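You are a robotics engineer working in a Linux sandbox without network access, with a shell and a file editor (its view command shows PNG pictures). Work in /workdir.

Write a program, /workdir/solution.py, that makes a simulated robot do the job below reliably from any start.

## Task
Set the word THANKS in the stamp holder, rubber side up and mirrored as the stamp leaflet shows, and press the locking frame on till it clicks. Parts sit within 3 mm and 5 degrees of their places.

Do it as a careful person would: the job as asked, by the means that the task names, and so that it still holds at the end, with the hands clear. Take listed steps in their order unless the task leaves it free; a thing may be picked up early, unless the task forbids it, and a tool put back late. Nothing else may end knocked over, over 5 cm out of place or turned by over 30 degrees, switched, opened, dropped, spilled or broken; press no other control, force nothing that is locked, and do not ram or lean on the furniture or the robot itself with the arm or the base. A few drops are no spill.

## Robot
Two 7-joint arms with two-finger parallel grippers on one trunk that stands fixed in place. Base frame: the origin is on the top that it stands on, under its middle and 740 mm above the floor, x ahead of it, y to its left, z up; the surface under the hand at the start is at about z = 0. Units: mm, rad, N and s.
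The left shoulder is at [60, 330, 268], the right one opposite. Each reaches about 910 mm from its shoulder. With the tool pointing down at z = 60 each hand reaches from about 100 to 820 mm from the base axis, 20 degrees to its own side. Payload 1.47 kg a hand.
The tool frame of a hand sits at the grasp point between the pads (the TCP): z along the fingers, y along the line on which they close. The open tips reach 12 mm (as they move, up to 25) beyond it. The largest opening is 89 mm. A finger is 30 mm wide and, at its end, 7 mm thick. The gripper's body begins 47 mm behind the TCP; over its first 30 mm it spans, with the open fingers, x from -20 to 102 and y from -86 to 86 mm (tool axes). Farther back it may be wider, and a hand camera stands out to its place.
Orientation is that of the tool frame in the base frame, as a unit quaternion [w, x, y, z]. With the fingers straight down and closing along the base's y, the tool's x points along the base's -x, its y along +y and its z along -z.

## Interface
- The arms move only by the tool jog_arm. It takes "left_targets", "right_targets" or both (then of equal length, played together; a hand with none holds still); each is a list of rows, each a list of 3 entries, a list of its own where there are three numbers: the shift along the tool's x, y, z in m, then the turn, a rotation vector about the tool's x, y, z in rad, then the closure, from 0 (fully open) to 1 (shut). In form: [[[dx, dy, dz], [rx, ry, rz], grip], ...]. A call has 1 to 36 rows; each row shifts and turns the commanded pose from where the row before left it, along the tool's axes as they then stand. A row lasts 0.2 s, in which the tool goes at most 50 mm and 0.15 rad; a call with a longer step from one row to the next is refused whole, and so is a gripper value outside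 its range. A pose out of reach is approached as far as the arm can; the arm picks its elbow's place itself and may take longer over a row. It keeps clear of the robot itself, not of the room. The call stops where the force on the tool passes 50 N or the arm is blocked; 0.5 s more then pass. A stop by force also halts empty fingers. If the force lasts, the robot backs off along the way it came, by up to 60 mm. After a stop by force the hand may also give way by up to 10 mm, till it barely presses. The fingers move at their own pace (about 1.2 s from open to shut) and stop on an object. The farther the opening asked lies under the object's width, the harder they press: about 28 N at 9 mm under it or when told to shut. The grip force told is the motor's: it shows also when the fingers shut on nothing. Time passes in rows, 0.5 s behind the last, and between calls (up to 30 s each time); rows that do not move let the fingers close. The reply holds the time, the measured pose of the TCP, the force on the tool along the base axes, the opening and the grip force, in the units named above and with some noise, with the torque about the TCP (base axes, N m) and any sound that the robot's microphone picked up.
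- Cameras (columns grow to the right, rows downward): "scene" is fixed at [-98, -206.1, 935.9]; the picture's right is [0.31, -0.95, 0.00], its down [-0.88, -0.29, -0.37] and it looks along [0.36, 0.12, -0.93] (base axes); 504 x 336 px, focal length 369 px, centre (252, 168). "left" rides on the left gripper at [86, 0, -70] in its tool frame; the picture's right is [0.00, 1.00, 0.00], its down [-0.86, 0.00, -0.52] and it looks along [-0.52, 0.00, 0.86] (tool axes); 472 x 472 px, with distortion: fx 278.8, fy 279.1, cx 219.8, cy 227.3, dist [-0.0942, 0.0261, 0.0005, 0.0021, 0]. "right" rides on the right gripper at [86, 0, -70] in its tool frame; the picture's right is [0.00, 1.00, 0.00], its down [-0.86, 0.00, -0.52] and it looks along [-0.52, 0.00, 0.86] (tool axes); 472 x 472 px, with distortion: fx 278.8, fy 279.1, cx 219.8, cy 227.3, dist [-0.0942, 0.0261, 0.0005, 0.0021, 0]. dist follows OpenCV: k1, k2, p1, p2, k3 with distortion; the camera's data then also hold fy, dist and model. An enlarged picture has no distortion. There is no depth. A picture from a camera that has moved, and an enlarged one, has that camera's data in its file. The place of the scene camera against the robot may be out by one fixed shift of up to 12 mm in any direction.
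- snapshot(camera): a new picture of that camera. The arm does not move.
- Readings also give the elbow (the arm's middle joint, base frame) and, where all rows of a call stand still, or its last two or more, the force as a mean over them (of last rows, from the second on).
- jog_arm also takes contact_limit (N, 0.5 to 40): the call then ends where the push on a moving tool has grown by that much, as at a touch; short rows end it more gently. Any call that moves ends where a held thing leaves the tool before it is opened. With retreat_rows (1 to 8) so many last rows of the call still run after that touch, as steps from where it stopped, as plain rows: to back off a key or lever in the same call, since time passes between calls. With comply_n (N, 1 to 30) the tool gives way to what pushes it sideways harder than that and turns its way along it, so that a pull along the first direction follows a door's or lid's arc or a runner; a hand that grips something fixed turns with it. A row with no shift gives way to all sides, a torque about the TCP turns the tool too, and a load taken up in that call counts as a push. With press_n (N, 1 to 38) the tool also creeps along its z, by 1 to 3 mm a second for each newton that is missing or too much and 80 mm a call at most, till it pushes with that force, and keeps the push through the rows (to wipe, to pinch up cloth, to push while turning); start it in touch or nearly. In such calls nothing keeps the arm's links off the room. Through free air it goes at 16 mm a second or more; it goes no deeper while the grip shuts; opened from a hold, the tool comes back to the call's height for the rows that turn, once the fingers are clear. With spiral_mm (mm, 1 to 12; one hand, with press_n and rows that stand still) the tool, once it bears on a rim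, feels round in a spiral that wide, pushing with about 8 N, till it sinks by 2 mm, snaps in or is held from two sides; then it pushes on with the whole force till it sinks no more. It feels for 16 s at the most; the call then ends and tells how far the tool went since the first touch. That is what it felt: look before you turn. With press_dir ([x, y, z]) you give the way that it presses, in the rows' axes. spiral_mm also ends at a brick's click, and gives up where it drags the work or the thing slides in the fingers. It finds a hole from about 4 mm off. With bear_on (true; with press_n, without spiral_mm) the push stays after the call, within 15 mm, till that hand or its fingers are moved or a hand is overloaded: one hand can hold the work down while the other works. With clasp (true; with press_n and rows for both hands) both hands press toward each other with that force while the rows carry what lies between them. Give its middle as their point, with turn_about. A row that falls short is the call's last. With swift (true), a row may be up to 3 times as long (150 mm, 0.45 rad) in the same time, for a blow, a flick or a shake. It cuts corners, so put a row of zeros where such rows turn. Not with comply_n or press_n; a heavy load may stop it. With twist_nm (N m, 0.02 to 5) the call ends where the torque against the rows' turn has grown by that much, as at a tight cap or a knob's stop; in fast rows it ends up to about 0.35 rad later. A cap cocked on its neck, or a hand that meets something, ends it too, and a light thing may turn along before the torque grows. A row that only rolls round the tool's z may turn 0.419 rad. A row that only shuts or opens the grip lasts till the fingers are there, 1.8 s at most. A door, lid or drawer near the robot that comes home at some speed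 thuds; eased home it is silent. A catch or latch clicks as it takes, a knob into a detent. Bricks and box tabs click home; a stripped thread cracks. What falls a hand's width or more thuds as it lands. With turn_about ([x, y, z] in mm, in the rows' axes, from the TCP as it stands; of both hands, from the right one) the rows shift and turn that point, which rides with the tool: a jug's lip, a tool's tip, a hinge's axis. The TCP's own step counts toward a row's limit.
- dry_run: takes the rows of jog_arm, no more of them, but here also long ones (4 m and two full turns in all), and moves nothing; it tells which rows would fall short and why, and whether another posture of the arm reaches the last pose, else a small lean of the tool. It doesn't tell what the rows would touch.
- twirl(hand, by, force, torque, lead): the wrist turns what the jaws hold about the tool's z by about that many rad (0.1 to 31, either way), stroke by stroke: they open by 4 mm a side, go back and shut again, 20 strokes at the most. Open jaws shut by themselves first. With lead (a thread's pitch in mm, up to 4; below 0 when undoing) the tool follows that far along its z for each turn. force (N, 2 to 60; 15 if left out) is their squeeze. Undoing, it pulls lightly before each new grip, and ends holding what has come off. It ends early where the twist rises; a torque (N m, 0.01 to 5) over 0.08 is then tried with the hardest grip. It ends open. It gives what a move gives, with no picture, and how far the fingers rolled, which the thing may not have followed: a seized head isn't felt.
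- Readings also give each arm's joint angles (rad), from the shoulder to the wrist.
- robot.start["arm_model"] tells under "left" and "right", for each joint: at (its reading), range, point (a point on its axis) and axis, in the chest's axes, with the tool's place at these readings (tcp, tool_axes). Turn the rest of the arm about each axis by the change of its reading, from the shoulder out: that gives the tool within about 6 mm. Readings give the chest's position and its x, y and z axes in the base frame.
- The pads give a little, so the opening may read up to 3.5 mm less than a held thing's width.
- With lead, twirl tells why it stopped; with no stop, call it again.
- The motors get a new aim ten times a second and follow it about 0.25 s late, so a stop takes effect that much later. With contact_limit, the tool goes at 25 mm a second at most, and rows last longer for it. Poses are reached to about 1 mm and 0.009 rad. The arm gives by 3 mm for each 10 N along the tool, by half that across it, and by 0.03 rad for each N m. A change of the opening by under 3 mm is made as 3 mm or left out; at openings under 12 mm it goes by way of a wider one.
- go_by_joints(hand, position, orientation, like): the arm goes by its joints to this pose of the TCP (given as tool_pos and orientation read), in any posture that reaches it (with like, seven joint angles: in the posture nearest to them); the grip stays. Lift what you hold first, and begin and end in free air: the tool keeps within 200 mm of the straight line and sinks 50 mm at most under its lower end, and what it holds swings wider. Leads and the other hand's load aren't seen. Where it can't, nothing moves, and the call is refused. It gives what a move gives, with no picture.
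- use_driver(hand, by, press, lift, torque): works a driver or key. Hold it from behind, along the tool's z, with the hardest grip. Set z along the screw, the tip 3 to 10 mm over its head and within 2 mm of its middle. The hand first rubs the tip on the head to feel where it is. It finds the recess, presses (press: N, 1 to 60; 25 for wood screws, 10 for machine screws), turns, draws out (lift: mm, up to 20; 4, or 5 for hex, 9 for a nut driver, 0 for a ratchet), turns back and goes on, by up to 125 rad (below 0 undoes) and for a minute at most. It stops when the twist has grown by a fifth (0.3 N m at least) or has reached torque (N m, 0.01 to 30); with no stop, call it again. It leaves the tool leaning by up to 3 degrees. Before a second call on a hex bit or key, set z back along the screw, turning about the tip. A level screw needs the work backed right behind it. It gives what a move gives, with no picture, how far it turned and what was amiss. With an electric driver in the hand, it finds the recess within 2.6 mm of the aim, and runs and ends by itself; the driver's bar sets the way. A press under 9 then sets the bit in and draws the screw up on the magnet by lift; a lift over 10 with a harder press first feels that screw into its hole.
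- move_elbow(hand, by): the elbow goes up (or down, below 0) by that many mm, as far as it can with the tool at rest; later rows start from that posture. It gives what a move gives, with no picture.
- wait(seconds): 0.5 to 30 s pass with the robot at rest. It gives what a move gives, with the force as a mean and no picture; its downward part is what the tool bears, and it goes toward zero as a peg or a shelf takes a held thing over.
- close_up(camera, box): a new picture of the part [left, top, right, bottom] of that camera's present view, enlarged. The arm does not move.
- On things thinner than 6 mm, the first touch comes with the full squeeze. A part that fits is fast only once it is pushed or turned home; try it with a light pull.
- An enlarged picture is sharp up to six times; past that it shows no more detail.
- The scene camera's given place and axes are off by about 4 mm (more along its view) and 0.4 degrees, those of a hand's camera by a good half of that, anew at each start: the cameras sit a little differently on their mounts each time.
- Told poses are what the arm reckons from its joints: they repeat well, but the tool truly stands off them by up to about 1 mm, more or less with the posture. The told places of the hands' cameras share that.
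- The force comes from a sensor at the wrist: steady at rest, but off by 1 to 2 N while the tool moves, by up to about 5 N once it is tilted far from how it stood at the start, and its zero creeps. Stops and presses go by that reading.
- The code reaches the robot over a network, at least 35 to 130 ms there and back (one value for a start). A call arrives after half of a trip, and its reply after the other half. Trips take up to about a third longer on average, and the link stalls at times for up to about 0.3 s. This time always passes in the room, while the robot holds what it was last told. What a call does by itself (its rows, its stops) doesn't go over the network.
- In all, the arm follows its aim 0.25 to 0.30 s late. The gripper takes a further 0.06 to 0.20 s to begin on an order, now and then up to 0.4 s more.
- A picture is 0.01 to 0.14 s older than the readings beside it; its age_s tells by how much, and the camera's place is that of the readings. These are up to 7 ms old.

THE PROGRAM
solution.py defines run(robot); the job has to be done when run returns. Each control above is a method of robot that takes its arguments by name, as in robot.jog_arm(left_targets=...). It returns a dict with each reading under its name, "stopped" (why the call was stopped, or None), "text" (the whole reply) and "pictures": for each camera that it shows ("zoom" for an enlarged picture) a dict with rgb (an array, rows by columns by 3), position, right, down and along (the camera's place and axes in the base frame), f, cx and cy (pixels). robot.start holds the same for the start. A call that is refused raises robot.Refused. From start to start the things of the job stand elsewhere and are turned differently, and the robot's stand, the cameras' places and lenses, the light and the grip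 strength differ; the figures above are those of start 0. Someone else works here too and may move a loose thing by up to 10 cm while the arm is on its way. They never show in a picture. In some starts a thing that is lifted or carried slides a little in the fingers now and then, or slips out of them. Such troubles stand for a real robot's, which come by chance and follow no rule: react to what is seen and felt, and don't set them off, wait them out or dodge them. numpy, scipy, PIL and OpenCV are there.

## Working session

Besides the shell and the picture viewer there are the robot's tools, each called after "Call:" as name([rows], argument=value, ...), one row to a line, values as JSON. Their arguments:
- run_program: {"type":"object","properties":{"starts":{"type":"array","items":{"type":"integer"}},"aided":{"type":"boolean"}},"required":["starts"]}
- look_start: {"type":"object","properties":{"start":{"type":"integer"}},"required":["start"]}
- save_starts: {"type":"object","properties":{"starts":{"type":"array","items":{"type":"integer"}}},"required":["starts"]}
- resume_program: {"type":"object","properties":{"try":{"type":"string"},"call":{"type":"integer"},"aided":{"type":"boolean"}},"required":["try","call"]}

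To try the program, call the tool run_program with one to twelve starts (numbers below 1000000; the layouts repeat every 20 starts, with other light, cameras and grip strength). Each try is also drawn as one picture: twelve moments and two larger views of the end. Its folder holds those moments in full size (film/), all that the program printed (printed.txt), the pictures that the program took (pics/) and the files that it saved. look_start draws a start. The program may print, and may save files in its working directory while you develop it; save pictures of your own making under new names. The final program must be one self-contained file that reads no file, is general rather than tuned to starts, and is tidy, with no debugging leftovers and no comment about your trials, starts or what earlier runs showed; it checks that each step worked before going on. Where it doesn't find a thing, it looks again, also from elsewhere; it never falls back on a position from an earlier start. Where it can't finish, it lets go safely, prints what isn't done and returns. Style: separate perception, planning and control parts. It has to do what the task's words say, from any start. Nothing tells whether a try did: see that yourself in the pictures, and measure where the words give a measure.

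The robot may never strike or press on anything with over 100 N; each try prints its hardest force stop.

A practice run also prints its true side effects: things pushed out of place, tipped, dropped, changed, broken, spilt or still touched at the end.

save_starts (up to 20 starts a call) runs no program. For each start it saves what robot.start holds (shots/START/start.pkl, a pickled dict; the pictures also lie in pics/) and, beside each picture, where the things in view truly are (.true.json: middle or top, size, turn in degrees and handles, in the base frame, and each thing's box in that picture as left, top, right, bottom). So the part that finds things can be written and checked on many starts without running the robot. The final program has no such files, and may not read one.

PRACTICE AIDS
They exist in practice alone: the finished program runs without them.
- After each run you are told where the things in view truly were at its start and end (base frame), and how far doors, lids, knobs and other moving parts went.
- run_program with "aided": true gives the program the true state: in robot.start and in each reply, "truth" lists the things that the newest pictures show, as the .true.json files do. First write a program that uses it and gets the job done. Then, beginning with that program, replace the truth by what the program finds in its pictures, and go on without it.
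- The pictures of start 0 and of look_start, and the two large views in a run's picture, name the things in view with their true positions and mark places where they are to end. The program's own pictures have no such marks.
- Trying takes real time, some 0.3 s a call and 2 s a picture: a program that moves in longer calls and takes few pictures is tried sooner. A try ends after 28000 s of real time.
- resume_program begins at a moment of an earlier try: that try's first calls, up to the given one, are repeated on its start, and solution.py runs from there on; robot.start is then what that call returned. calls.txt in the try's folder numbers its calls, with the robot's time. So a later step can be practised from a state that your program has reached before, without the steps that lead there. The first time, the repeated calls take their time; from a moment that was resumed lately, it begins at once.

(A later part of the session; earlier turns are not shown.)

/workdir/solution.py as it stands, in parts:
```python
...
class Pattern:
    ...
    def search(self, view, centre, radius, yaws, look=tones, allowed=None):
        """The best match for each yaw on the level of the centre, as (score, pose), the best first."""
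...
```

Call:
run_program(starts=[8100,8101,8102,8103,8104,8105,8106,8107,8108,8109])

```text
start 8100: the program ran to its end; ended at 569 s after 511 calls; force stops 0; side effects: none; picture: runs/077_start8100/film.png
truly, at the start (base frame, mm): pink letter peg middle [160.0, -160.0, 28.0], turned -108.0 degrees; yellow letter peg middle [291.0, -236.0, 18.0], turned 148.0 degrees; green letter peg middle [196.0, -110.0, 28.0], turned 7.0 degrees; blue letter peg middle [115.0, 30.0, 28.0], turned -9.0 degrees; orange letter peg middle [152.0, 72.0, 28.0], turned -5.0 degrees; purple letter peg middle [145.0, 128.0, 28.0], turned -120.0 degrees; locking frame middle [295.0, 0.0, 18.0], turned -88.0 degrees; stamp leaflet middle [479.0, 55.0, 133.0], turned -88.0 degrees; stamp project board middle [227.0, 0.0, 14.0], turned -90.0 degrees; stamp holder middle [209.0, 0.0, 21.0], turned -90.0 degrees; red twine spool middle [577.0, -530.0, 40.0], turned 90.0 degrees
truly, at the end (base frame, mm): pink letter peg middle [210.0, -56.0, 38.0], turned -90.0 degrees; yellow letter peg middle [209.0, -33.0, 38.0], turned 90.0 degrees; green letter peg middle [209.0, -10.0, 38.0], turned -90.0 degrees; blue letter peg middle [210.0, 13.0, 38.0], turned 90.0 degrees; orange letter peg middle [210.0, 36.0, 38.0], turned -90.0 degrees; purple letter peg middle [210.0, 60.0, 38.0], turned -90.0 degrees; locking frame middle [209.0, 2.0, 30.0], turned -90.0 degrees; red twine spool middle [577.0, -530.0, 40.0], turned 90.0 degrees
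The word is set and the frame has clicked on.

start 8101: the program ran to its end; ended at 504 s after 471 calls; force stops 0; side effects: none; picture: runs/077_start8101/film.png
truly, at the start (base frame, mm): pink letter peg middle [248.0, 56.0, 28.0], turned 174.0 degrees; yellow letter peg middle [399.0, -41.0, 28.0], turned -9.0 degrees; green letter peg middle [223.0, 162.0, 28.0], turned 153.0 degrees; blue letter peg middle [218.0, 213.0, 28.0], turned -35.0 degrees; orange letter peg middle [343.0, 296.0, 28.0], turned 84.0 degrees; purple letter peg middle [321.0, -78.0, 28.0], turned -85.0 degrees; locking frame middle [395.0, 100.0, 18.0], turned -88.0 degrees; stamp leaflet middle [564.0, -8.0, 133.0], turned -91.0 degrees; stamp holder middle [309.0, 100.0, 21.0], turned -90.0 degrees; stamp project board middle [327.0, 100.0, 14.0], turned -90.0 degrees; purple scrapbook album middle [617.0, 675.0, 48.0], turned -95.0 degrees; grey scrapbook album middle [617.0, 675.0, 16.0], turned -87.0 degrees
truly, at the end (base frame, mm): pink letter peg middle [310.0, 44.0, 38.0], turned -90.0 degrees; yellow letter peg middle [310.0, 67.0, 38.0], turned 90.0 degrees; green letter peg middle [310.0, 90.0, 38.0], turned -90.0 degrees; blue letter peg middle [310.0, 113.0, 38.0], turned 90.0 degrees; orange letter peg middle [310.0, 136.0, 38.0], turned -90.0 degrees; purple letter peg middle [310.0, 160.0, 38.0], turned -90.0 degrees; locking frame middle [310.0, 102.0, 30.0], turned -90.0 degrees; red twine spool middle [677.0, -430.0, 40.0], turned 90.0 degrees
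Looking again: the H is no longer where it was
The word is set and the frame has clicked on.

start 8102: the program ran to its end; ended at 584 s after 552 calls; force stops 0; side effects: none; picture: runs/077_start8102/film.png
truly, at the start (base frame, mm): pink letter peg middle [238.0, 131.0, 28.0], turned -51.0 degrees; yellow letter peg middle [424.0, -136.0, 28.0], turned 131.0 degrees; green letter peg middle [174.0, -141.0, 11.0], turned -112.0 degrees; blue letter peg middle [240.0, 27.0, 28.0], turned -30.0 degrees; orange letter peg middle [177.0, -7.0, 10.0], turned -78.0 degrees; purple letter peg middle [223.0, -95.0, 28.0], turned -51.0 degrees; locking frame middle [395.0, 0.0, 18.0], turned -88.0 degrees; stamp leaflet middle [567.0, -59.0, 133.0], turned -91.0 degrees; stamp holder middle [309.0, 0.0, 21.0], turned -90.0 degrees; stamp project board middle [327.0, 0.0, 14.0], turned -90.0 degrees
truly, at the end (base frame, mm): pink letter peg middle [310.0, -56.0, 38.0], turned -90.0 degrees; yellow letter peg middle [310.0, -34.0, 38.0], turned -90.0 degrees; green letter peg middle [310.0, -10.0, 38.0], turned -90.0 degrees; blue letter peg middle [310.0, 13.0, 38.0], turned -90.0 degrees; orange letter peg middle [310.0, 36.0, 38.0], turned -90.0 degrees; purple letter peg middle [310.0, 59.0, 38.0], turned -90.0 degrees; locking frame middle [310.0, 1.0, 30.0], turned -90.0 degrees; red twine spool middle [677.0, -530.0, 40.0], turned 90.0 degrees
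Looking again: the fingers shut to 0.0 mm
The word is set and the frame has clicked on.

start 8103: the program ran to its end; ended at 615 s after 570 calls; force stops 0; side effects: none; picture: runs/077_start8103/film.png
truly, at the start (base frame, mm): pink letter peg middle [177.0, 207.0, 10.0], turned -80.0 degrees; yellow letter peg middle [414.0, -144.0, 28.0], turned 13.0 degrees; green letter peg middle [304.0, -137.0, 28.0], turned -114.0 degrees; blue letter peg middle [349.0, 121.0, 28.0], turned 144.0 degrees; orange letter peg middle [252.0, -87.0, 28.0], turned -74.0 degrees; purple letter peg middle [223.0, -40.0, 28.0], turned 132.0 degrees; locking frame middle [395.0, 0.0, 18.0], turned -88.0 degrees; stamp leaflet middle [567.0, 1.0, 133.0], turned -90.0 degrees; stamp holder middle [309.0, 0.0, 21.0], turned -90.0 degrees; stamp project board middle [327.0, 0.0, 14.0], turned -90.0 degrees
truly, at the end (base frame, mm): pink letter peg middle [310.0, -56.0, 38.0], turned -90.0 degrees; yellow letter peg middle [310.0, -33.0, 38.0], turned -90.0 degrees; green letter peg middle [310.0, -10.0, 38.0], turned -90.0 degrees; blue letter peg middle [310.0, 13.0, 38.0], turned -90.0 degrees; orange letter peg middle [310.0, 36.0, 38.0], turned -90.0 degrees; purple letter peg middle [309.0, 59.0, 38.0], turned 90.0 degrees; locking frame middle [310.0, 1.0, 30.0], turned -90.0 degrees; red twine spool middle [677.0, -530.0, 40.0], turned 90.0 degrees
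Looking again: the right arm was stopped on its way: stopped (right hand): the held thing left the tool; the commanded pose is now the measured one
Looking again: the right arm was stopped on its way: stopped in row 5 (right hand): the held thing left the tool; the commanded pose is now the measured one
The word is set and the frame has clicked on.

start 8104: the program ran to its end; ended at 487 s after 429 calls; force stops 0; side effects: none; picture: runs/077_start8104/film.png
truly, at the start (base frame, mm): pink letter peg middle [257.0, 75.0, 28.0], turned 113.0 degrees; yellow letter peg middle [359.0, -265.0, 18.0], turned -168.0 degrees; green letter peg middle [220.0, -169.0, 28.0], turned -167.0 degrees; blue letter peg middle [318.0, 176.0, 28.0], turned -64.0 degrees; orange letter peg middle [302.0, 118.0, 28.0], turned 9.0 degrees; purple letter peg middle [322.0, -127.0, 28.0], turned 78.0 degrees; locking frame middle [410.0, -66.0, 18.0], turned 85.0 degrees; stamp leaflet middle [586.0, -75.0, 133.0], turned -81.0 degrees; stamp holder middle [309.0, 0.0, 21.0], turned -90.0 degrees; stamp project board middle [327.0, 0.0, 14.0], turned -90.0 degrees
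truly, at the end (base frame, mm): pink letter peg middle [310.0, -57.0, 38.0], turned -90.0 degrees; yellow letter peg middle [310.0, -34.0, 38.0], turned -90.0 degrees; green letter peg middle [310.0, -11.0, 38.0], turned -90.0 degrees; blue letter peg middle [310.0, 13.0, 38.0], turned 90.0 degrees; orange letter peg middle [310.0, 35.0, 38.0], turned -90.0 degrees; purple letter peg middle [309.0, 59.0, 38.0], turned 90.0 degrees; locking frame middle [310.0, 1.0, 30.0], turned 90.0 degrees; red twine spool middle [677.0, -530.0, 40.0], turned 90.0 degrees
Looking again: the T is no longer where it was
The word is set and the frame has clicked on.

start 8105: the program ran to its end; ended at 415 s after 420 calls; force stops 0; side effects: none; picture: runs/077_start8105/film.png
truly, at the start (base frame, mm): pink letter peg middle [255.0, -87.0, 28.0], turned 171.0 degrees; yellow letter peg middle [396.0, -191.0, 28.0], turned -16.0 degrees; green letter peg middle [223.0, 64.0, 28.0], turned -82.0 degrees; blue letter peg middle [221.0, -35.0, 28.0], turned 32.0 degrees; orange letter peg middle [344.0, 73.0, 28.0], turned 2.0 degrees; purple letter peg middle [266.0, -163.0, 28.0], turned 55.0 degrees; locking frame middle [395.0, -50.0, 18.0], turned -88.0 degrees; stamp leaflet middle [580.0, -12.0, 133.0], turned -86.0 degrees; stamp holder middle [309.0, -50.0, 21.0], turned -90.0 degrees; stamp project board middle [327.0, -50.0, 14.0], turned -90.0 degrees
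truly, at the end (base frame, mm): pink letter peg middle [311.0, -107.0, 38.0], turned -90.0 degrees; yellow letter peg middle [311.0, -84.0, 38.0], turned 90.0 degrees; green letter peg middle [311.0, -61.0, 38.0], turned -90.0 degrees; blue letter peg middle [310.0, -38.0, 38.0], turned 90.0 degrees; orange letter peg middle [310.0, -15.0, 38.0], turned -90.0 degrees; purple letter peg middle [310.0, 8.0, 38.0], turned 90.0 degrees; locking frame middle [311.0, -50.0, 30.0], turned -90.0 degrees; red twine spool middle [677.0, -580.0, 40.0], turned 90.0 degrees
The word is set and the frame has clicked on.

start 8106: the program ran to its end; ended at 440 s after 425 calls; force stops 0; side effects: none; picture: runs/077_start8106/film.png
truly, at the start (base frame, mm): pink letter peg middle [221.0, -118.0, 28.0], turned -93.0 degrees; yellow letter peg middle [370.0, -144.0, 28.0], turned 161.0 degrees; green letter peg middle [292.0, -156.0, 28.0], turned 135.0 degrees; blue letter peg middle [233.0, -12.0, 28.0], turned 19.0 degrees; orange letter peg middle [251.0, 191.0, 28.0], turned -32.0 degrees; purple letter peg middle [244.0, 58.0, 28.0], turned 138.0 degrees; locking frame middle [395.0, 0.0, 18.0], turned -88.0 degrees; stamp holder middle [309.0, 0.0, 21.0], turned -90.0 degrees; stamp leaflet middle [590.0, 9.0, 133.0], turned -88.0 degrees; stamp project board middle [327.0, 0.0, 14.0], turned -90.0 degrees
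truly, at the end (base frame, mm): pink letter peg middle [310.0, -57.0, 38.0], turned -90.0 degrees; yellow letter peg middle [310.0, -34.0, 38.0], turned -90.0 degrees; green letter peg middle [310.0, -11.0, 38.0], turned -90.0 degrees; blue letter peg middle [310.0, 12.0, 38.0], turned 90.0 degrees; orange letter peg middle [310.0, 35.0, 38.0], turned -90.0 degrees; purple letter peg middle [310.0, 59.0, 38.0], turned 90.0 degrees; locking frame middle [310.0, 1.0, 30.0], turned -90.0 degrees; red twine spool middle [677.0, -530.0, 40.0], turned 90.0 degrees
The word is set and the frame has clicked on.

start 8107: the program ran to its end; ended at 749 s after 675 calls; force stops 0; side effects: none; picture: runs/077_start8107/film.png
truly, at the start (base frame, mm): pink letter peg middle [270.0, 173.0, 28.0], turned -62.0 degrees; yellow letter peg middle [333.0, -173.0, 28.0], turned 109.0 degrees; green letter peg middle [70.0, 63.0, 11.0], turned -105.0 degrees; blue letter peg middle [129.0, 152.0, 28.0], turned 23.0 degrees; orange letter peg middle [65.0, -51.0, 11.0], turned 132.0 degrees; purple letter peg middle [142.0, -110.0, 28.0], turned -14.0 degrees; locking frame middle [305.0, -29.0, 18.0], turned -108.0 degrees; stamp leaflet middle [489.0, -46.0, 133.0], turned -87.0 degrees; stamp project board middle [227.0, 0.0, 14.0], turned -90.0 degrees; stamp holder middle [209.0, 0.0, 21.0], turned -90.0 degrees
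truly, at the end (base frame, mm): pink letter peg middle [209.0, -57.0, 38.0], turned -90.0 degrees; yellow letter peg middle [209.0, -34.0, 38.0], turned 90.0 degrees; green letter peg middle [209.0, -11.0, 38.0], turned -90.0 degrees; blue letter peg middle [209.0, 13.0, 38.0], turned -90.0 degrees; orange letter peg middle [209.0, 36.0, 38.0], turned -90.0 degrees; purple letter peg middle [209.0, 59.0, 38.0], turned 90.0 degrees; locking frame middle [209.0, 1.0, 30.0], turned -90.0 degrees; red twine spool middle [577.0, -530.0, 40.0], turned 90.0 degrees
Looking again: the right arm was stopped on its way: stopped in row 3 (right hand): the held thing left the tool; the commanded pose is now the measured one
The word is set and the frame has clicked on.

start 8108: the program ran to its end; ended at 624 s after 556 calls; force stops 0; side effects: none; picture: runs/077_start8108/film.png
truly, at the start (base frame, mm): pink letter peg middle [217.0, 92.0, 28.0], turned 82.0 degrees; yellow letter peg middle [347.0, -319.0, 18.0], turned -150.0 degrees; green letter peg middle [324.0, 89.0, 28.0], turned 147.0 degrees; blue letter peg middle [170.0, -85.0, 10.0], turned -92.0 degrees; orange letter peg middle [168.0, -158.0, 11.0], turned 98.0 degrees; purple letter peg middle [249.0, -19.0, 28.0], turned -160.0 degrees; locking frame middle [383.0, -40.0, 18.0], turned 91.0 degrees; stamp leaflet middle [567.0, -53.0, 133.0], turned -92.0 degrees; stamp holder middle [309.0, -50.0, 21.0], turned -90.0 degrees; stamp project board middle [327.0, -50.0, 14.0], turned -90.0 degrees
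truly, at the end (base frame, mm): pink letter peg middle [309.0, -107.0, 38.0], turned -90.0 degrees; yellow letter peg middle [309.0, -84.0, 38.0], turned -90.0 degrees; green letter peg middle [309.0, -61.0, 38.0], turned -90.0 degrees; blue letter peg middle [309.0, -38.0, 38.0], turned 90.0 degrees; orange letter peg middle [310.0, -14.0, 38.0], turned -90.0 degrees; purple letter peg middle [310.0, 9.0, 38.0], turned -91.0 degrees; locking frame middle [309.0, -49.0, 30.0], turned 89.0 degrees; red twine spool middle [677.0, -580.0, 40.0], turned 90.0 degrees
The word is set and the frame has clicked on.

start 8109: the program ran to its end; ended at 1034 s after 911 calls; force stops 0; side effects: none; picture: runs/077_start8109/film.png
truly, at the start (base frame, mm): pink letter peg middle [139.0, -46.0, 28.0], turned 12.0 degrees; yellow letter peg middle [297.0, -122.0, 28.0], turned -125.0 degrees; green letter peg middle [142.0, 157.0, 28.0], turned -11.0 degrees; blue letter peg middle [58.0, -98.0, 10.0], turned 30.0 degrees; orange letter peg middle [205.0, 143.0, 28.0], turned 149.0 degrees; purple letter peg middle [126.0, 10.0, 28.0], turned -152.0 degrees; locking frame middle [295.0, 0.0, 18.0], turned -88.0 degrees; stamp leaflet middle [482.0, -91.0, 133.0], turned -92.0 degrees; stamp holder middle [209.0, 0.0, 21.0], turned -90.0 degrees; stamp project board middle [227.0, 0.0, 14.0], turned -90.0 degrees
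truly, at the end (base frame, mm): pink letter peg middle [210.0, -56.0, 38.0], turned -90.0 degrees; yellow letter peg middle [210.0, -33.0, 38.0], turned -90.0 degrees; green letter peg middle [209.0, -10.0, 38.0], turned -90.0 degrees; blue letter peg middle [209.0, 14.0, 38.0], turned -90.0 degrees; orange letter peg middle [210.0, 37.0, 38.0], turned -90.0 degrees; purple letter peg middle [210.0, 60.0, 38.0], turned -90.0 degrees; locking frame middle [210.0, 2.0, 30.0], turned -90.0 degrees; red twine spool middle [577.0, -530.0, 40.0], turned 90.0 degrees; stamp leaflet middle [482.0, -91.0, 133.0], turned -92.0 degrees
Looking again: the right arm was stopped on its way: stopped (right hand): the held thing left the tool; the commanded pose is now the measured one
Looking again: the part slipped out of the fingers
Looking again: the right arm was stopped on its way: stopped in row 3 (right hand): the held thing left the tool; the commanded pose is now the measured one
The word is set and the frame has clicked on.
```

View /workdir/runs/077_start8109/film.png

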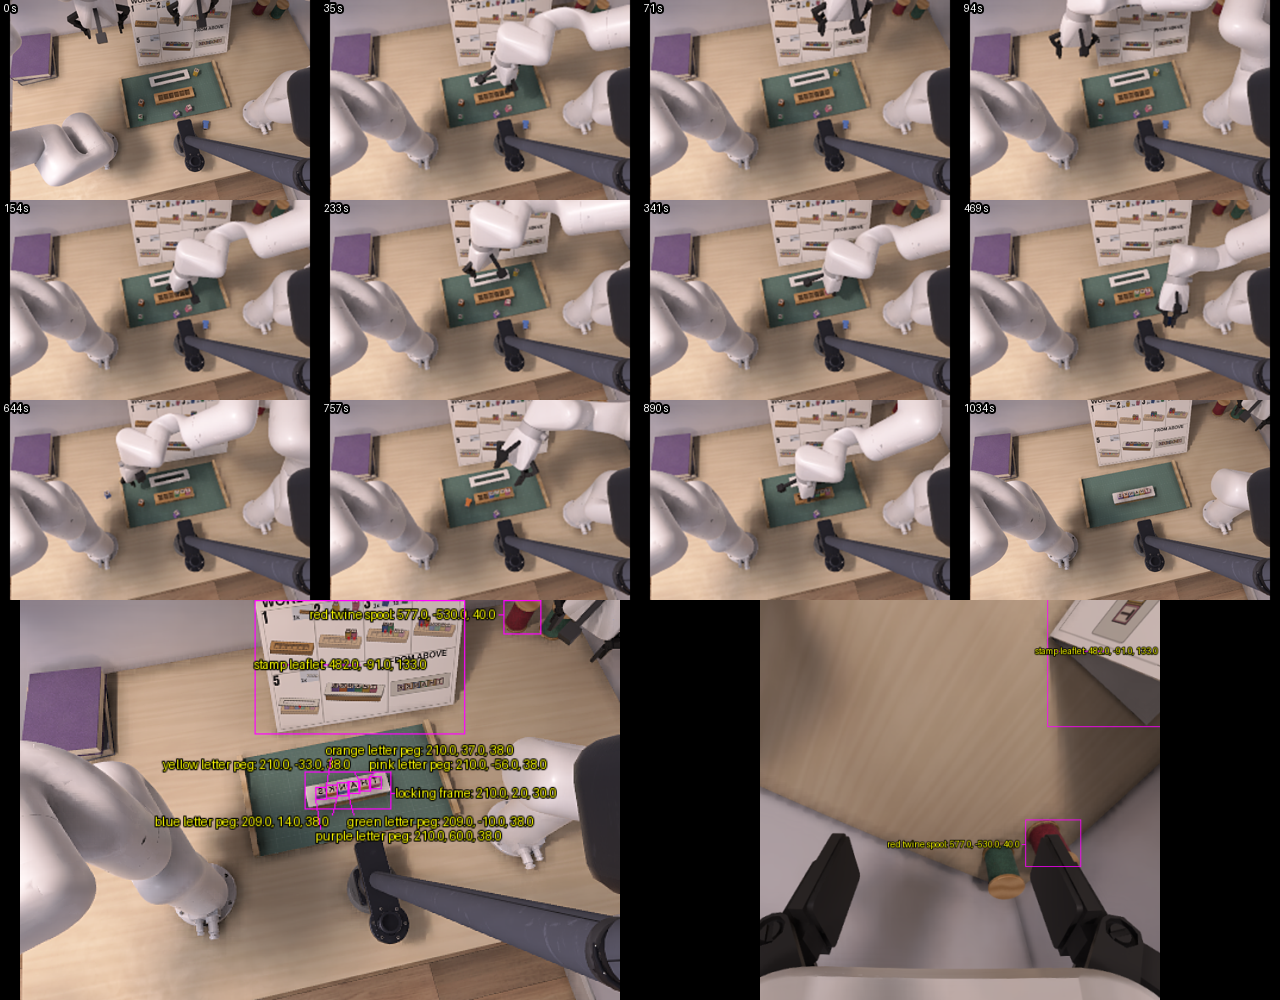

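Call:
run_program(starts=[8110,8111,8112,8113,8114,8115,8116,8117,8118,8119])

```text
start 8110: the program ran to its end; ended at 471 s after 415 calls; force stops 0; side effects: none; picture: runs/078_start8110/film.png
truly, at the start (base frame, mm): pink letter peg middle [235.0, -5.0, 28.0], turned 140.0 degrees; yellow letter peg middle [393.0, -285.0, 18.0], turned 79.0 degrees; green letter peg middle [258.0, -245.0, 28.0], turned 95.0 degrees; blue letter peg middle [235.0, 134.0, 28.0], turned -38.0 degrees; orange letter peg middle [237.0, 80.0, 28.0], turned -68.0 degrees; purple letter peg middle [251.0, -117.0, 28.0], turned 18.0 degrees; locking frame middle [395.0, -50.0, 18.0], turned -88.0 degrees; stamp holder middle [309.0, -50.0, 21.0], turned -90.0 degrees; stamp leaflet middle [579.0, -112.0, 133.0], turned -86.0 degrees; stamp project board middle [327.0, -50.0, 14.0], turned -90.0 degrees
truly, at the end (base frame, mm): pink letter peg middle [310.0, -107.0, 38.0], turned -90.0 degrees; yellow letter peg middle [310.0, -84.0, 38.0], turned -90.0 degrees; green letter peg middle [310.0, -60.0, 38.0], turned -91.0 degrees; blue letter peg middle [310.0, -37.0, 38.0], turned 90.0 degrees; orange letter peg middle [310.0, -14.0, 38.0], turned -90.0 degrees; purple letter peg middle [310.0, 9.0, 38.0], turned 90.0 degrees; locking frame middle [310.0, -49.0, 30.0], turned -90.0 degrees; red twine spool middle [677.0, -580.0, 40.0], turned 90.0 degrees; stamp leaflet middle [579.0, -112.0, 133.0], turned -86.0 degrees
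The word is set and the frame has clicked on.

start 8111: the program ran to its end; ended at 995 s after 877 calls; force stops 0; side effects: none; picture: runs/078_start8111/film.png
truly, at the start (base frame, mm): pink letter peg middle [206.0, 192.0, 28.0], turned 13.0 degrees; yellow letter peg middle [288.0, -112.0, 28.0], turned -58.0 degrees; green letter peg middle [73.0, 144.0, 11.0], turned -37.0 degrees; blue letter peg middle [263.0, 174.0, 28.0], turned 105.0 degrees; orange letter peg middle [60.0, 102.0, 11.0], turned 117.0 degrees; purple letter peg middle [77.0, -5.0, 10.0], turned -163.0 degrees; locking frame middle [295.0, 50.0, 18.0], turned -88.0 degrees; stamp leaflet middle [475.0, 33.0, 133.0], turned -87.0 degrees; purple scrapbook album middle [517.0, 625.0, 48.0], turned -95.0 degrees; grey scrapbook album middle [517.0, 625.0, 16.0], turned -87.0 degrees; stamp holder middle [209.0, 50.0, 21.0], turned -90.0 degrees; stamp project board middle [227.0, 50.0, 14.0], turned -90.0 degrees
truly, at the end (base frame, mm): pink letter peg middle [210.0, -7.0, 38.0], turned -90.0 degrees; yellow letter peg middle [210.0, 17.0, 38.0], turned -90.0 degrees; green letter peg middle [209.0, 40.0, 38.0], turned -90.0 degrees; blue letter peg middle [209.0, 63.0, 38.0], turned 90.0 degrees; orange letter peg middle [209.0, 86.0, 38.0], turned -90.0 degrees; purple letter peg middle [209.0, 110.0, 38.0], turned -90.0 degrees; locking frame middle [209.0, 51.0, 30.0], turned -90.0 degrees; red twine spool middle [577.0, -480.0, 40.0], turned 90.0 degrees
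Looking again: the fingers shut to 0.0 mm
The word is set and the frame has clicked on.

start 8112: the program ran to its end; ended at 487 s after 449 calls; force stops 0; side effects: none; picture: runs/078_start8112/film.png
truly, at the start (base frame, mm): pink letter peg middle [234.0, 25.0, 28.0], turned 75.0 degrees; yellow letter peg middle [408.0, -131.0, 28.0], turned 153.0 degrees; green letter peg middle [253.0, -132.0, 28.0], turned -26.0 degrees; blue letter peg middle [312.0, -98.0, 28.0], turned -23.0 degrees; orange letter peg middle [229.0, 119.0, 28.0], turned 133.0 degrees; purple letter peg middle [250.0, -20.0, 28.0], turned 45.0 degrees; locking frame middle [388.0, 8.0, 18.0], turned 104.0 degrees; stamp leaflet middle [574.0, 151.0, 133.0], turned -86.0 degrees; stamp holder middle [309.0, 50.0, 21.0], turned -90.0 degrees; stamp project board middle [327.0, 50.0, 14.0], turned -90.0 degrees
truly, at the end (base frame, mm): pink letter peg middle [309.0, -5.0, 38.0], turned -90.0 degrees; yellow letter peg middle [310.0, 18.0, 38.0], turned -90.0 degrees; green letter peg middle [309.0, 41.0, 38.0], turned -90.0 degrees; blue letter peg middle [309.0, 64.0, 38.0], turned 90.0 degrees; orange letter peg middle [310.0, 87.0, 38.0], turned -90.0 degrees; purple letter peg middle [309.0, 110.0, 38.0], turned 90.0 degrees; locking frame middle [309.0, 52.0, 30.0], turned 90.0 degrees; red twine spool middle [677.0, -480.0, 40.0], turned 90.0 degrees
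Looking again: the S is no longer where it was
The word is set and the frame has clicked on.

start 8113: the program ran to its end; ended at 614 s after 567 calls; force stops 0; side effects: none; picture: runs/078_start8113/film.png
truly, at the start (base frame, mm): pink letter peg middle [248.0, 244.0, 28.0], turned 177.0 degrees; yellow letter peg middle [437.0, -126.0, 28.0], turned 102.0 degrees; green letter peg middle [165.0, -38.0, 10.0], turned 57.0 degrees; blue letter peg middle [250.0, 70.0, 28.0], turned 84.0 degrees; orange letter peg middle [252.0, -31.0, 28.0], turned 164.0 degrees; purple letter peg middle [184.0, 168.0, 10.0], turned -56.0 degrees; locking frame middle [395.0, 50.0, 18.0], turned -88.0 degrees; stamp leaflet middle [585.0, 72.0, 133.0], turned -96.0 degrees; stamp holder middle [309.0, 50.0, 21.0], turned -90.0 degrees; stamp project board middle [327.0, 50.0, 14.0], turned -90.0 degrees
truly, at the end (base frame, mm): pink letter peg middle [310.0, -6.0, 38.0], turned -90.0 degrees; yellow letter peg middle [310.0, 16.0, 38.0], turned 90.0 degrees; green letter peg middle [309.0, 39.0, 38.0], turned -90.0 degrees; blue letter peg middle [309.0, 63.0, 38.0], turned 90.0 degrees; orange letter peg middle [310.0, 86.0, 38.0], turned -90.0 degrees; purple letter peg middle [310.0, 109.0, 38.0], turned -90.0 degrees; locking frame middle [310.0, 51.0, 30.0], turned -90.0 degrees; red twine spool middle [677.0, -480.0, 40.0], turned 90.0 degrees
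Looking again: the fingers shut to 0.0 mm
The word is set and the frame has clicked on.

start 8114: the program ran to its end; ended at 878 s after 726 calls; force stops 0; side effects: none; picture: runs/078_start8114/film.png
truly, at the start (base frame, mm): pink letter peg middle [88.0, 233.0, 10.0], turned -166.0 degrees; yellow letter peg middle [308.0, -75.0, 28.0], turned -50.0 degrees; green letter peg middle [153.0, -124.0, 28.0], turned 33.0 degrees; blue letter peg middle [196.0, 202.0, 28.0], turned -100.0 degrees; orange letter peg middle [153.0, -27.0, 28.0], turned -117.0 degrees; purple letter peg middle [78.0, -50.0, 11.0], turned -67.0 degrees; locking frame middle [295.0, 50.0, 18.0], turned -88.0 degrees; stamp leaflet middle [474.0, 61.0, 133.0], turned -88.0 degrees; stamp project board middle [227.0, 50.0, 14.0], turned -90.0 degrees; stamp holder middle [209.0, 50.0, 21.0], turned -90.0 degrees; purple scrapbook album middle [517.0, 625.0, 48.0], turned -95.0 degrees
truly, at the end (base frame, mm): pink letter peg middle [210.0, -7.0, 38.0], turned -90.0 degrees; yellow letter peg middle [210.0, 17.0, 38.0], turned -90.0 degrees; green letter peg middle [209.0, 40.0, 38.0], turned -90.0 degrees; blue letter peg middle [209.0, 63.0, 38.0], turned -90.0 degrees; orange letter peg middle [210.0, 86.0, 38.0], turned -90.0 degrees; purple letter peg middle [210.0, 109.0, 38.0], turned -90.0 degrees; locking frame middle [209.0, 51.0, 30.0], turned -90.0 degrees; red twine spool middle [577.0, -480.0, 40.0], turned 90.0 degrees
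Looking again: the right wrist would have to turn too far
Looking again: the fingers met something on their way down
The word is set and the frame has clicked on.

start 8115: the program ran to its end; ended at 543 s after 463 calls; force stops 0; side effects: none; picture: runs/078_start8115/film.png
truly, at the start (base frame, mm): pink letter peg middle [266.0, 68.0, 28.0], turned -145.0 degrees; yellow letter peg middle [376.0, -290.0, 28.0], turned 89.0 degrees; green letter peg middle [320.0, 11.0, 28.0], turned 24.0 degrees; blue letter peg middle [167.0, -210.0, 10.0], turned -68.0 degrees; orange letter peg middle [222.0, 89.0, 28.0], turned -115.0 degrees; purple letter peg middle [253.0, -168.0, 28.0], turned 160.0 degrees; locking frame middle [395.0, -100.0, 18.0], turned -88.0 degrees; stamp holder middle [309.0, -100.0, 21.0], turned -90.0 degrees; stamp leaflet middle [580.0, -17.0, 133.0], turned -84.0 degrees; stamp project board middle [327.0, -100.0, 14.0], turned -90.0 degrees
truly, at the end (base frame, mm): pink letter peg middle [309.0, -156.0, 38.0], turned -90.0 degrees; yellow letter peg middle [309.0, -133.0, 38.0], turned 90.0 degrees; green letter peg middle [309.0, -110.0, 38.0], turned -91.0 degrees; blue letter peg middle [310.0, -86.0, 38.0], turned -90.0 degrees; orange letter peg middle [310.0, -63.0, 38.0], turned -90.0 degrees; purple letter peg middle [310.0, -40.0, 38.0], turned -90.0 degrees; locking frame middle [309.0, -98.0, 30.0], turned -90.0 degrees; stamp holder middle [309.0, -98.0, 21.0], turned -90.0 degrees; stamp project board middle [327.0, -100.0, 14.0], turned -90.0 degrees; red twine spool middle [677.0, -630.0, 40.0], turned 90.0 degrees
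The word is set and the frame has clicked on.

start 8116: the program ran to its end; ended at 448 s after 444 calls; force stops 0; side effects: none; picture: runs/078_start8116/film.png
truly, at the start (base frame, mm): pink letter peg middle [223.0, -55.0, 28.0], turned 93.0 degrees; yellow letter peg middle [408.0, -190.0, 28.0], turned 174.0 degrees; green letter peg middle [259.0, -19.0, 28.0], turned -4.0 degrees; blue letter peg middle [243.0, 139.0, 28.0], turned -145.0 degrees; orange letter peg middle [312.0, 108.0, 28.0], turned -81.0 degrees; purple letter peg middle [229.0, 46.0, 28.0], turned -55.0 degrees; locking frame middle [395.0, -50.0, 18.0], turned -88.0 degrees; stamp leaflet middle [590.0, 22.0, 133.0], turned -90.0 degrees; stamp holder middle [309.0, -50.0, 21.0], turned -90.0 degrees; stamp project board middle [327.0, -50.0, 14.0], turned -90.0 degrees
truly, at the end (base frame, mm): pink letter peg middle [310.0, -107.0, 38.0], turned -90.0 degrees; yellow letter peg middle [310.0, -84.0, 38.0], turned -90.0 degrees; green letter peg middle [310.0, -61.0, 38.0], turned -90.0 degrees; blue letter peg middle [310.0, -38.0, 38.0], turned -90.0 degrees; orange letter peg middle [310.0, -14.0, 38.0], turned -90.0 degrees; purple letter peg middle [310.0, 9.0, 38.0], turned -90.0 degrees; locking frame middle [310.0, -49.0, 30.0], turned -90.0 degrees; red twine spool middle [677.0, -580.0, 40.0], turned 90.0 degrees
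The word is set and the frame has clicked on.

start 8117: the program ran to its end; ended at 731 s after 670 calls; force stops 0; side effects: none; picture: runs/078_start8117/film.png
truly, at the start (base frame, mm): pink letter peg middle [296.0, 177.0, 28.0], turned 82.0 degrees; yellow letter peg middle [392.0, -133.0, 28.0], turned 27.0 degrees; green letter peg middle [253.0, -110.0, 28.0], turned 175.0 degrees; blue letter peg middle [256.0, 111.0, 28.0], turned 153.0 degrees; orange letter peg middle [223.0, 25.0, 28.0], turned -113.0 degrees; purple letter peg middle [168.0, -129.0, 11.0], turned -83.0 degrees; locking frame middle [395.0, 50.0, 18.0], turned -88.0 degrees; stamp leaflet middle [569.0, -26.0, 133.0], turned -88.0 degrees; stamp holder middle [309.0, 50.0, 21.0], turned -90.0 degrees; stamp project board middle [327.0, 50.0, 14.0], turned -90.0 degrees; purple scrapbook album middle [617.0, 625.0, 48.0], turned -95.0 degrees; grey scrapbook album middle [617.0, 625.0, 16.0], turned -87.0 degrees
truly, at the end (base frame, mm): pink letter peg middle [309.0, -7.0, 38.0], turned -90.0 degrees; yellow letter peg middle [309.0, 16.0, 38.0], turned 90.0 degrees; green letter peg middle [309.0, 39.0, 38.0], turned -90.0 degrees; blue letter peg middle [309.0, 62.0, 38.0], turned 90.0 degrees; orange letter peg middle [309.0, 86.0, 38.0], turned -90.0 degrees; purple letter peg middle [309.0, 109.0, 38.0], turned -90.0 degrees; locking frame middle [309.0, 51.0, 30.0], turned -90.0 degrees; red twine spool middle [677.0, -480.0, 40.0], turned 90.0 degrees
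Looking again: the fingers shut to 0.0 mm
Looking again: the part slipped out of the fingers
Looking again: the part slipped out of the fingers
Looking again: the right arm was stopped on its way: stopped (right hand): the held thing left the tool; the commanded pose is now the measured one
The word is set and the frame has clicked on.

start 8118: the program ran to its end; ended at 551 s after 490 calls; force stops 0; side effects: none; picture: runs/078_start8118/film.png
truly, at the start (base frame, mm): pink letter peg middle [219.0, -33.0, 28.0], turned 49.0 degrees; yellow letter peg middle [385.0, -164.0, 28.0], turned 90.0 degrees; green letter peg middle [169.0, 106.0, 10.0], turned 67.0 degrees; blue letter peg middle [246.0, 187.0, 28.0], turned -69.0 degrees; orange letter peg middle [268.0, -128.0, 28.0], turned 46.0 degrees; purple letter peg middle [335.0, -117.0, 28.0], turned -160.0 degrees; locking frame middle [401.0, 12.0, 18.0], turned -71.0 degrees; stamp holder middle [309.0, 0.0, 21.0], turned -90.0 degrees; stamp leaflet middle [588.0, 42.0, 133.0], turned -84.0 degrees; stamp project board middle [327.0, 0.0, 14.0], turned -90.0 degrees
truly, at the end (base frame, mm): pink letter peg middle [310.0, -57.0, 38.0], turned -90.0 degrees; yellow letter peg middle [309.0, -34.0, 38.0], turned 90.0 degrees; green letter peg middle [310.0, -10.0, 38.0], turned -91.0 degrees; blue letter peg middle [310.0, 12.0, 38.0], turned 90.0 degrees; orange letter peg middle [310.0, 36.0, 38.0], turned -90.0 degrees; purple letter peg middle [310.0, 59.0, 38.0], turned -90.0 degrees; locking frame middle [310.0, 1.0, 30.0], turned -90.0 degrees; red twine spool middle [677.0, -530.0, 40.0], turned 90.0 degrees
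The word is set and the frame has clicked on.

start 8119: the program ran to its end; ended at 500 s after 447 calls; force stops 0; side effects: none; picture: runs/078_start8119/film.png
truly, at the start (base frame, mm): pink letter peg middle [262.0, 147.0, 28.0], turned 83.0 degrees; yellow letter peg middle [416.0, -192.0, 28.0], turned -97.0 degrees; green letter peg middle [322.0, -139.0, 28.0], turned -87.0 degrees; blue letter peg middle [299.0, 131.0, 28.0], turned -3.0 degrees; orange letter peg middle [232.0, 75.0, 28.0], turned -164.0 degrees; purple letter peg middle [256.0, -164.0, 28.0], turned -161.0 degrees; locking frame middle [395.0, 0.0, 18.0], turned -88.0 degrees; stamp holder middle [309.0, 0.0, 21.0], turned -90.0 degrees; stamp leaflet middle [584.0, 32.0, 133.0], turned -85.0 degrees; stamp project board middle [327.0, 0.0, 14.0], turned -90.0 degrees
truly, at the end (base frame, mm): pink letter peg middle [310.0, -57.0, 38.0], turned -90.0 degrees; yellow letter peg middle [310.0, -33.0, 38.0], turned -90.0 degrees; green letter peg middle [310.0, -10.0, 38.0], turned -90.0 degrees; blue letter peg middle [310.0, 13.0, 38.0], turned 90.0 degrees; orange letter peg middle [310.0, 36.0, 38.0], turned -90.0 degrees; purple letter peg middle [310.0, 59.0, 38.0], turned -90.0 degrees; locking frame middle [310.0, 1.0, 30.0], turned -90.0 degrees; red twine spool middle [677.0, -530.0, 40.0], turned 90.0 degrees
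The word is set and the frame has clicked on.
```

```bash
cd /workdir; cmp solution.py dev/final_v077.py && cmp solution.py runs/078_start8119/solution.py && echo "solution.py is the tested file"; python - <<'E'
import cv2, glob, numpy as np, re
tiles=[]
for d in sorted(glob.glob('runs/07[78]_start81*')):
    f=sorted(glob.glob(d+'/pics/*_zoom.png'), key=lambda p:int(re.search(r'(\d+)_zoom',p)[1]))
    im=np.hstack([cv2.resize(cv2.imread(p),(150,150),interpolation=cv2.INTER_AREA) for p in f[-2:]])
    cv2.putText(im,d[-4:],(2,14),0,0.5,(0,255,255),1); tiles.append(im)
cv2.imwrite('dev/a.png',np.vstack([np.hstack(tiles[i:i+4]) for i in range(0,20,4)]))
E
cat runs/07[78]_start81*/printed.txt | cut -c1-70 | sort | uniq -c; grep -l "slipped\|left the tool" runs/07[78]_start81*/printed.txt; ls runs/078_start8114/film
```

```text
solution.py is the tested file
      1 Looking again: the H is no longer where it was
      1 Looking again: the S is no longer where it was
      1 Looking again: the T is no longer where it was
      1 Looking again: the fingers met something on their way down
      4 Looking again: the fingers shut to 0.0 mm
      3 Looking again: the part slipped out of the fingers
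      3 Looking again: the right arm was stopped on its way: stopped (right ha
      2 Looking again: the right arm was stopped on its way: stopped in row 3 
      1 Looking again: the right arm was stopped on its way: stopped in row 5 
      1 Looking again: the right wrist would have to turn too far
     20 The word is set and the frame has clicked on.
runs/077_start8103/printed.txt
runs/077_start8107/printed.txt
runs/077_start8109/printed.txt
runs/078_start8117/printed.txt
00_0s.png
01_38s.png
02_66s.png
03_103s.png
04_171s.png
05_214s.png
06_300s.png
07_371s.png
08_508s.png
09_702s.png
10_781s.png
11_878s.png
```

View /workdir/dev/a.png

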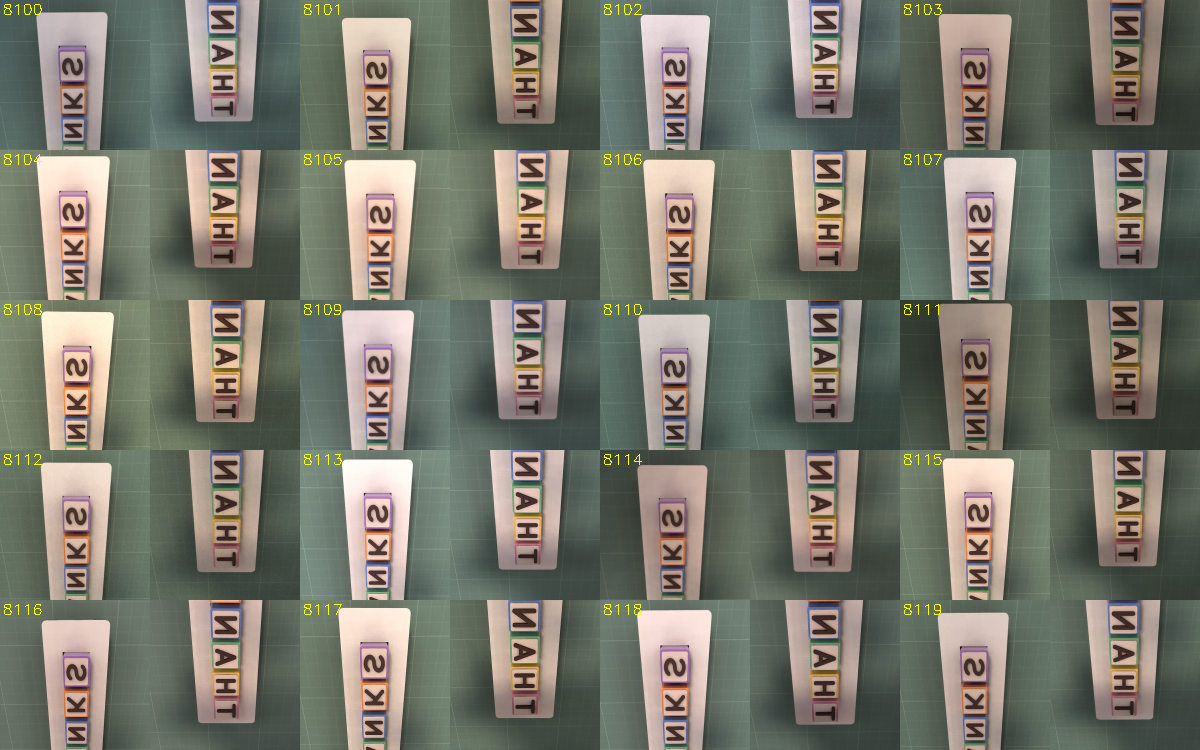

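View /workdir/runs/078_start8114/film.png

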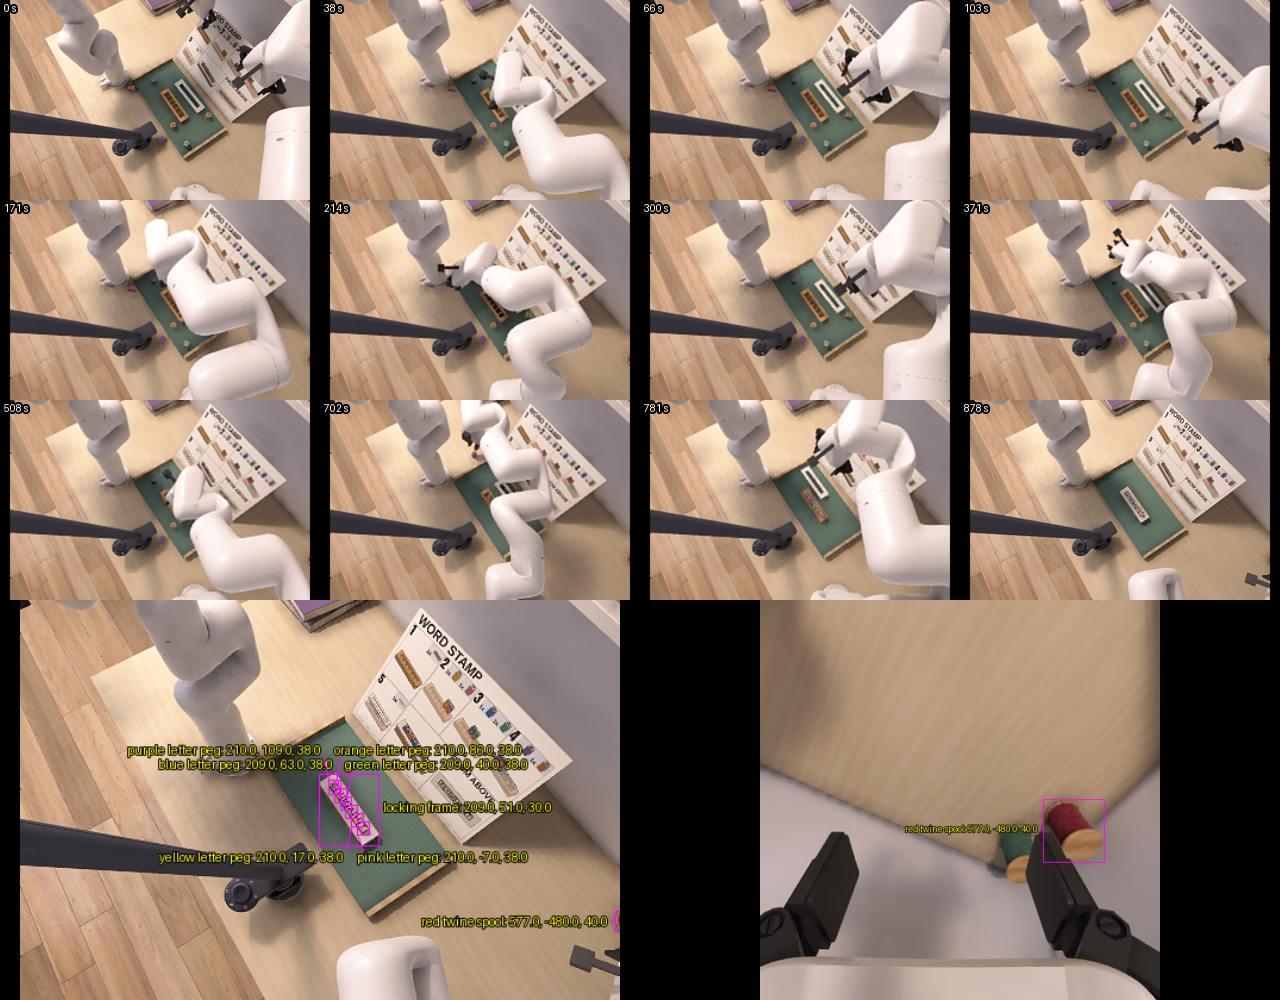

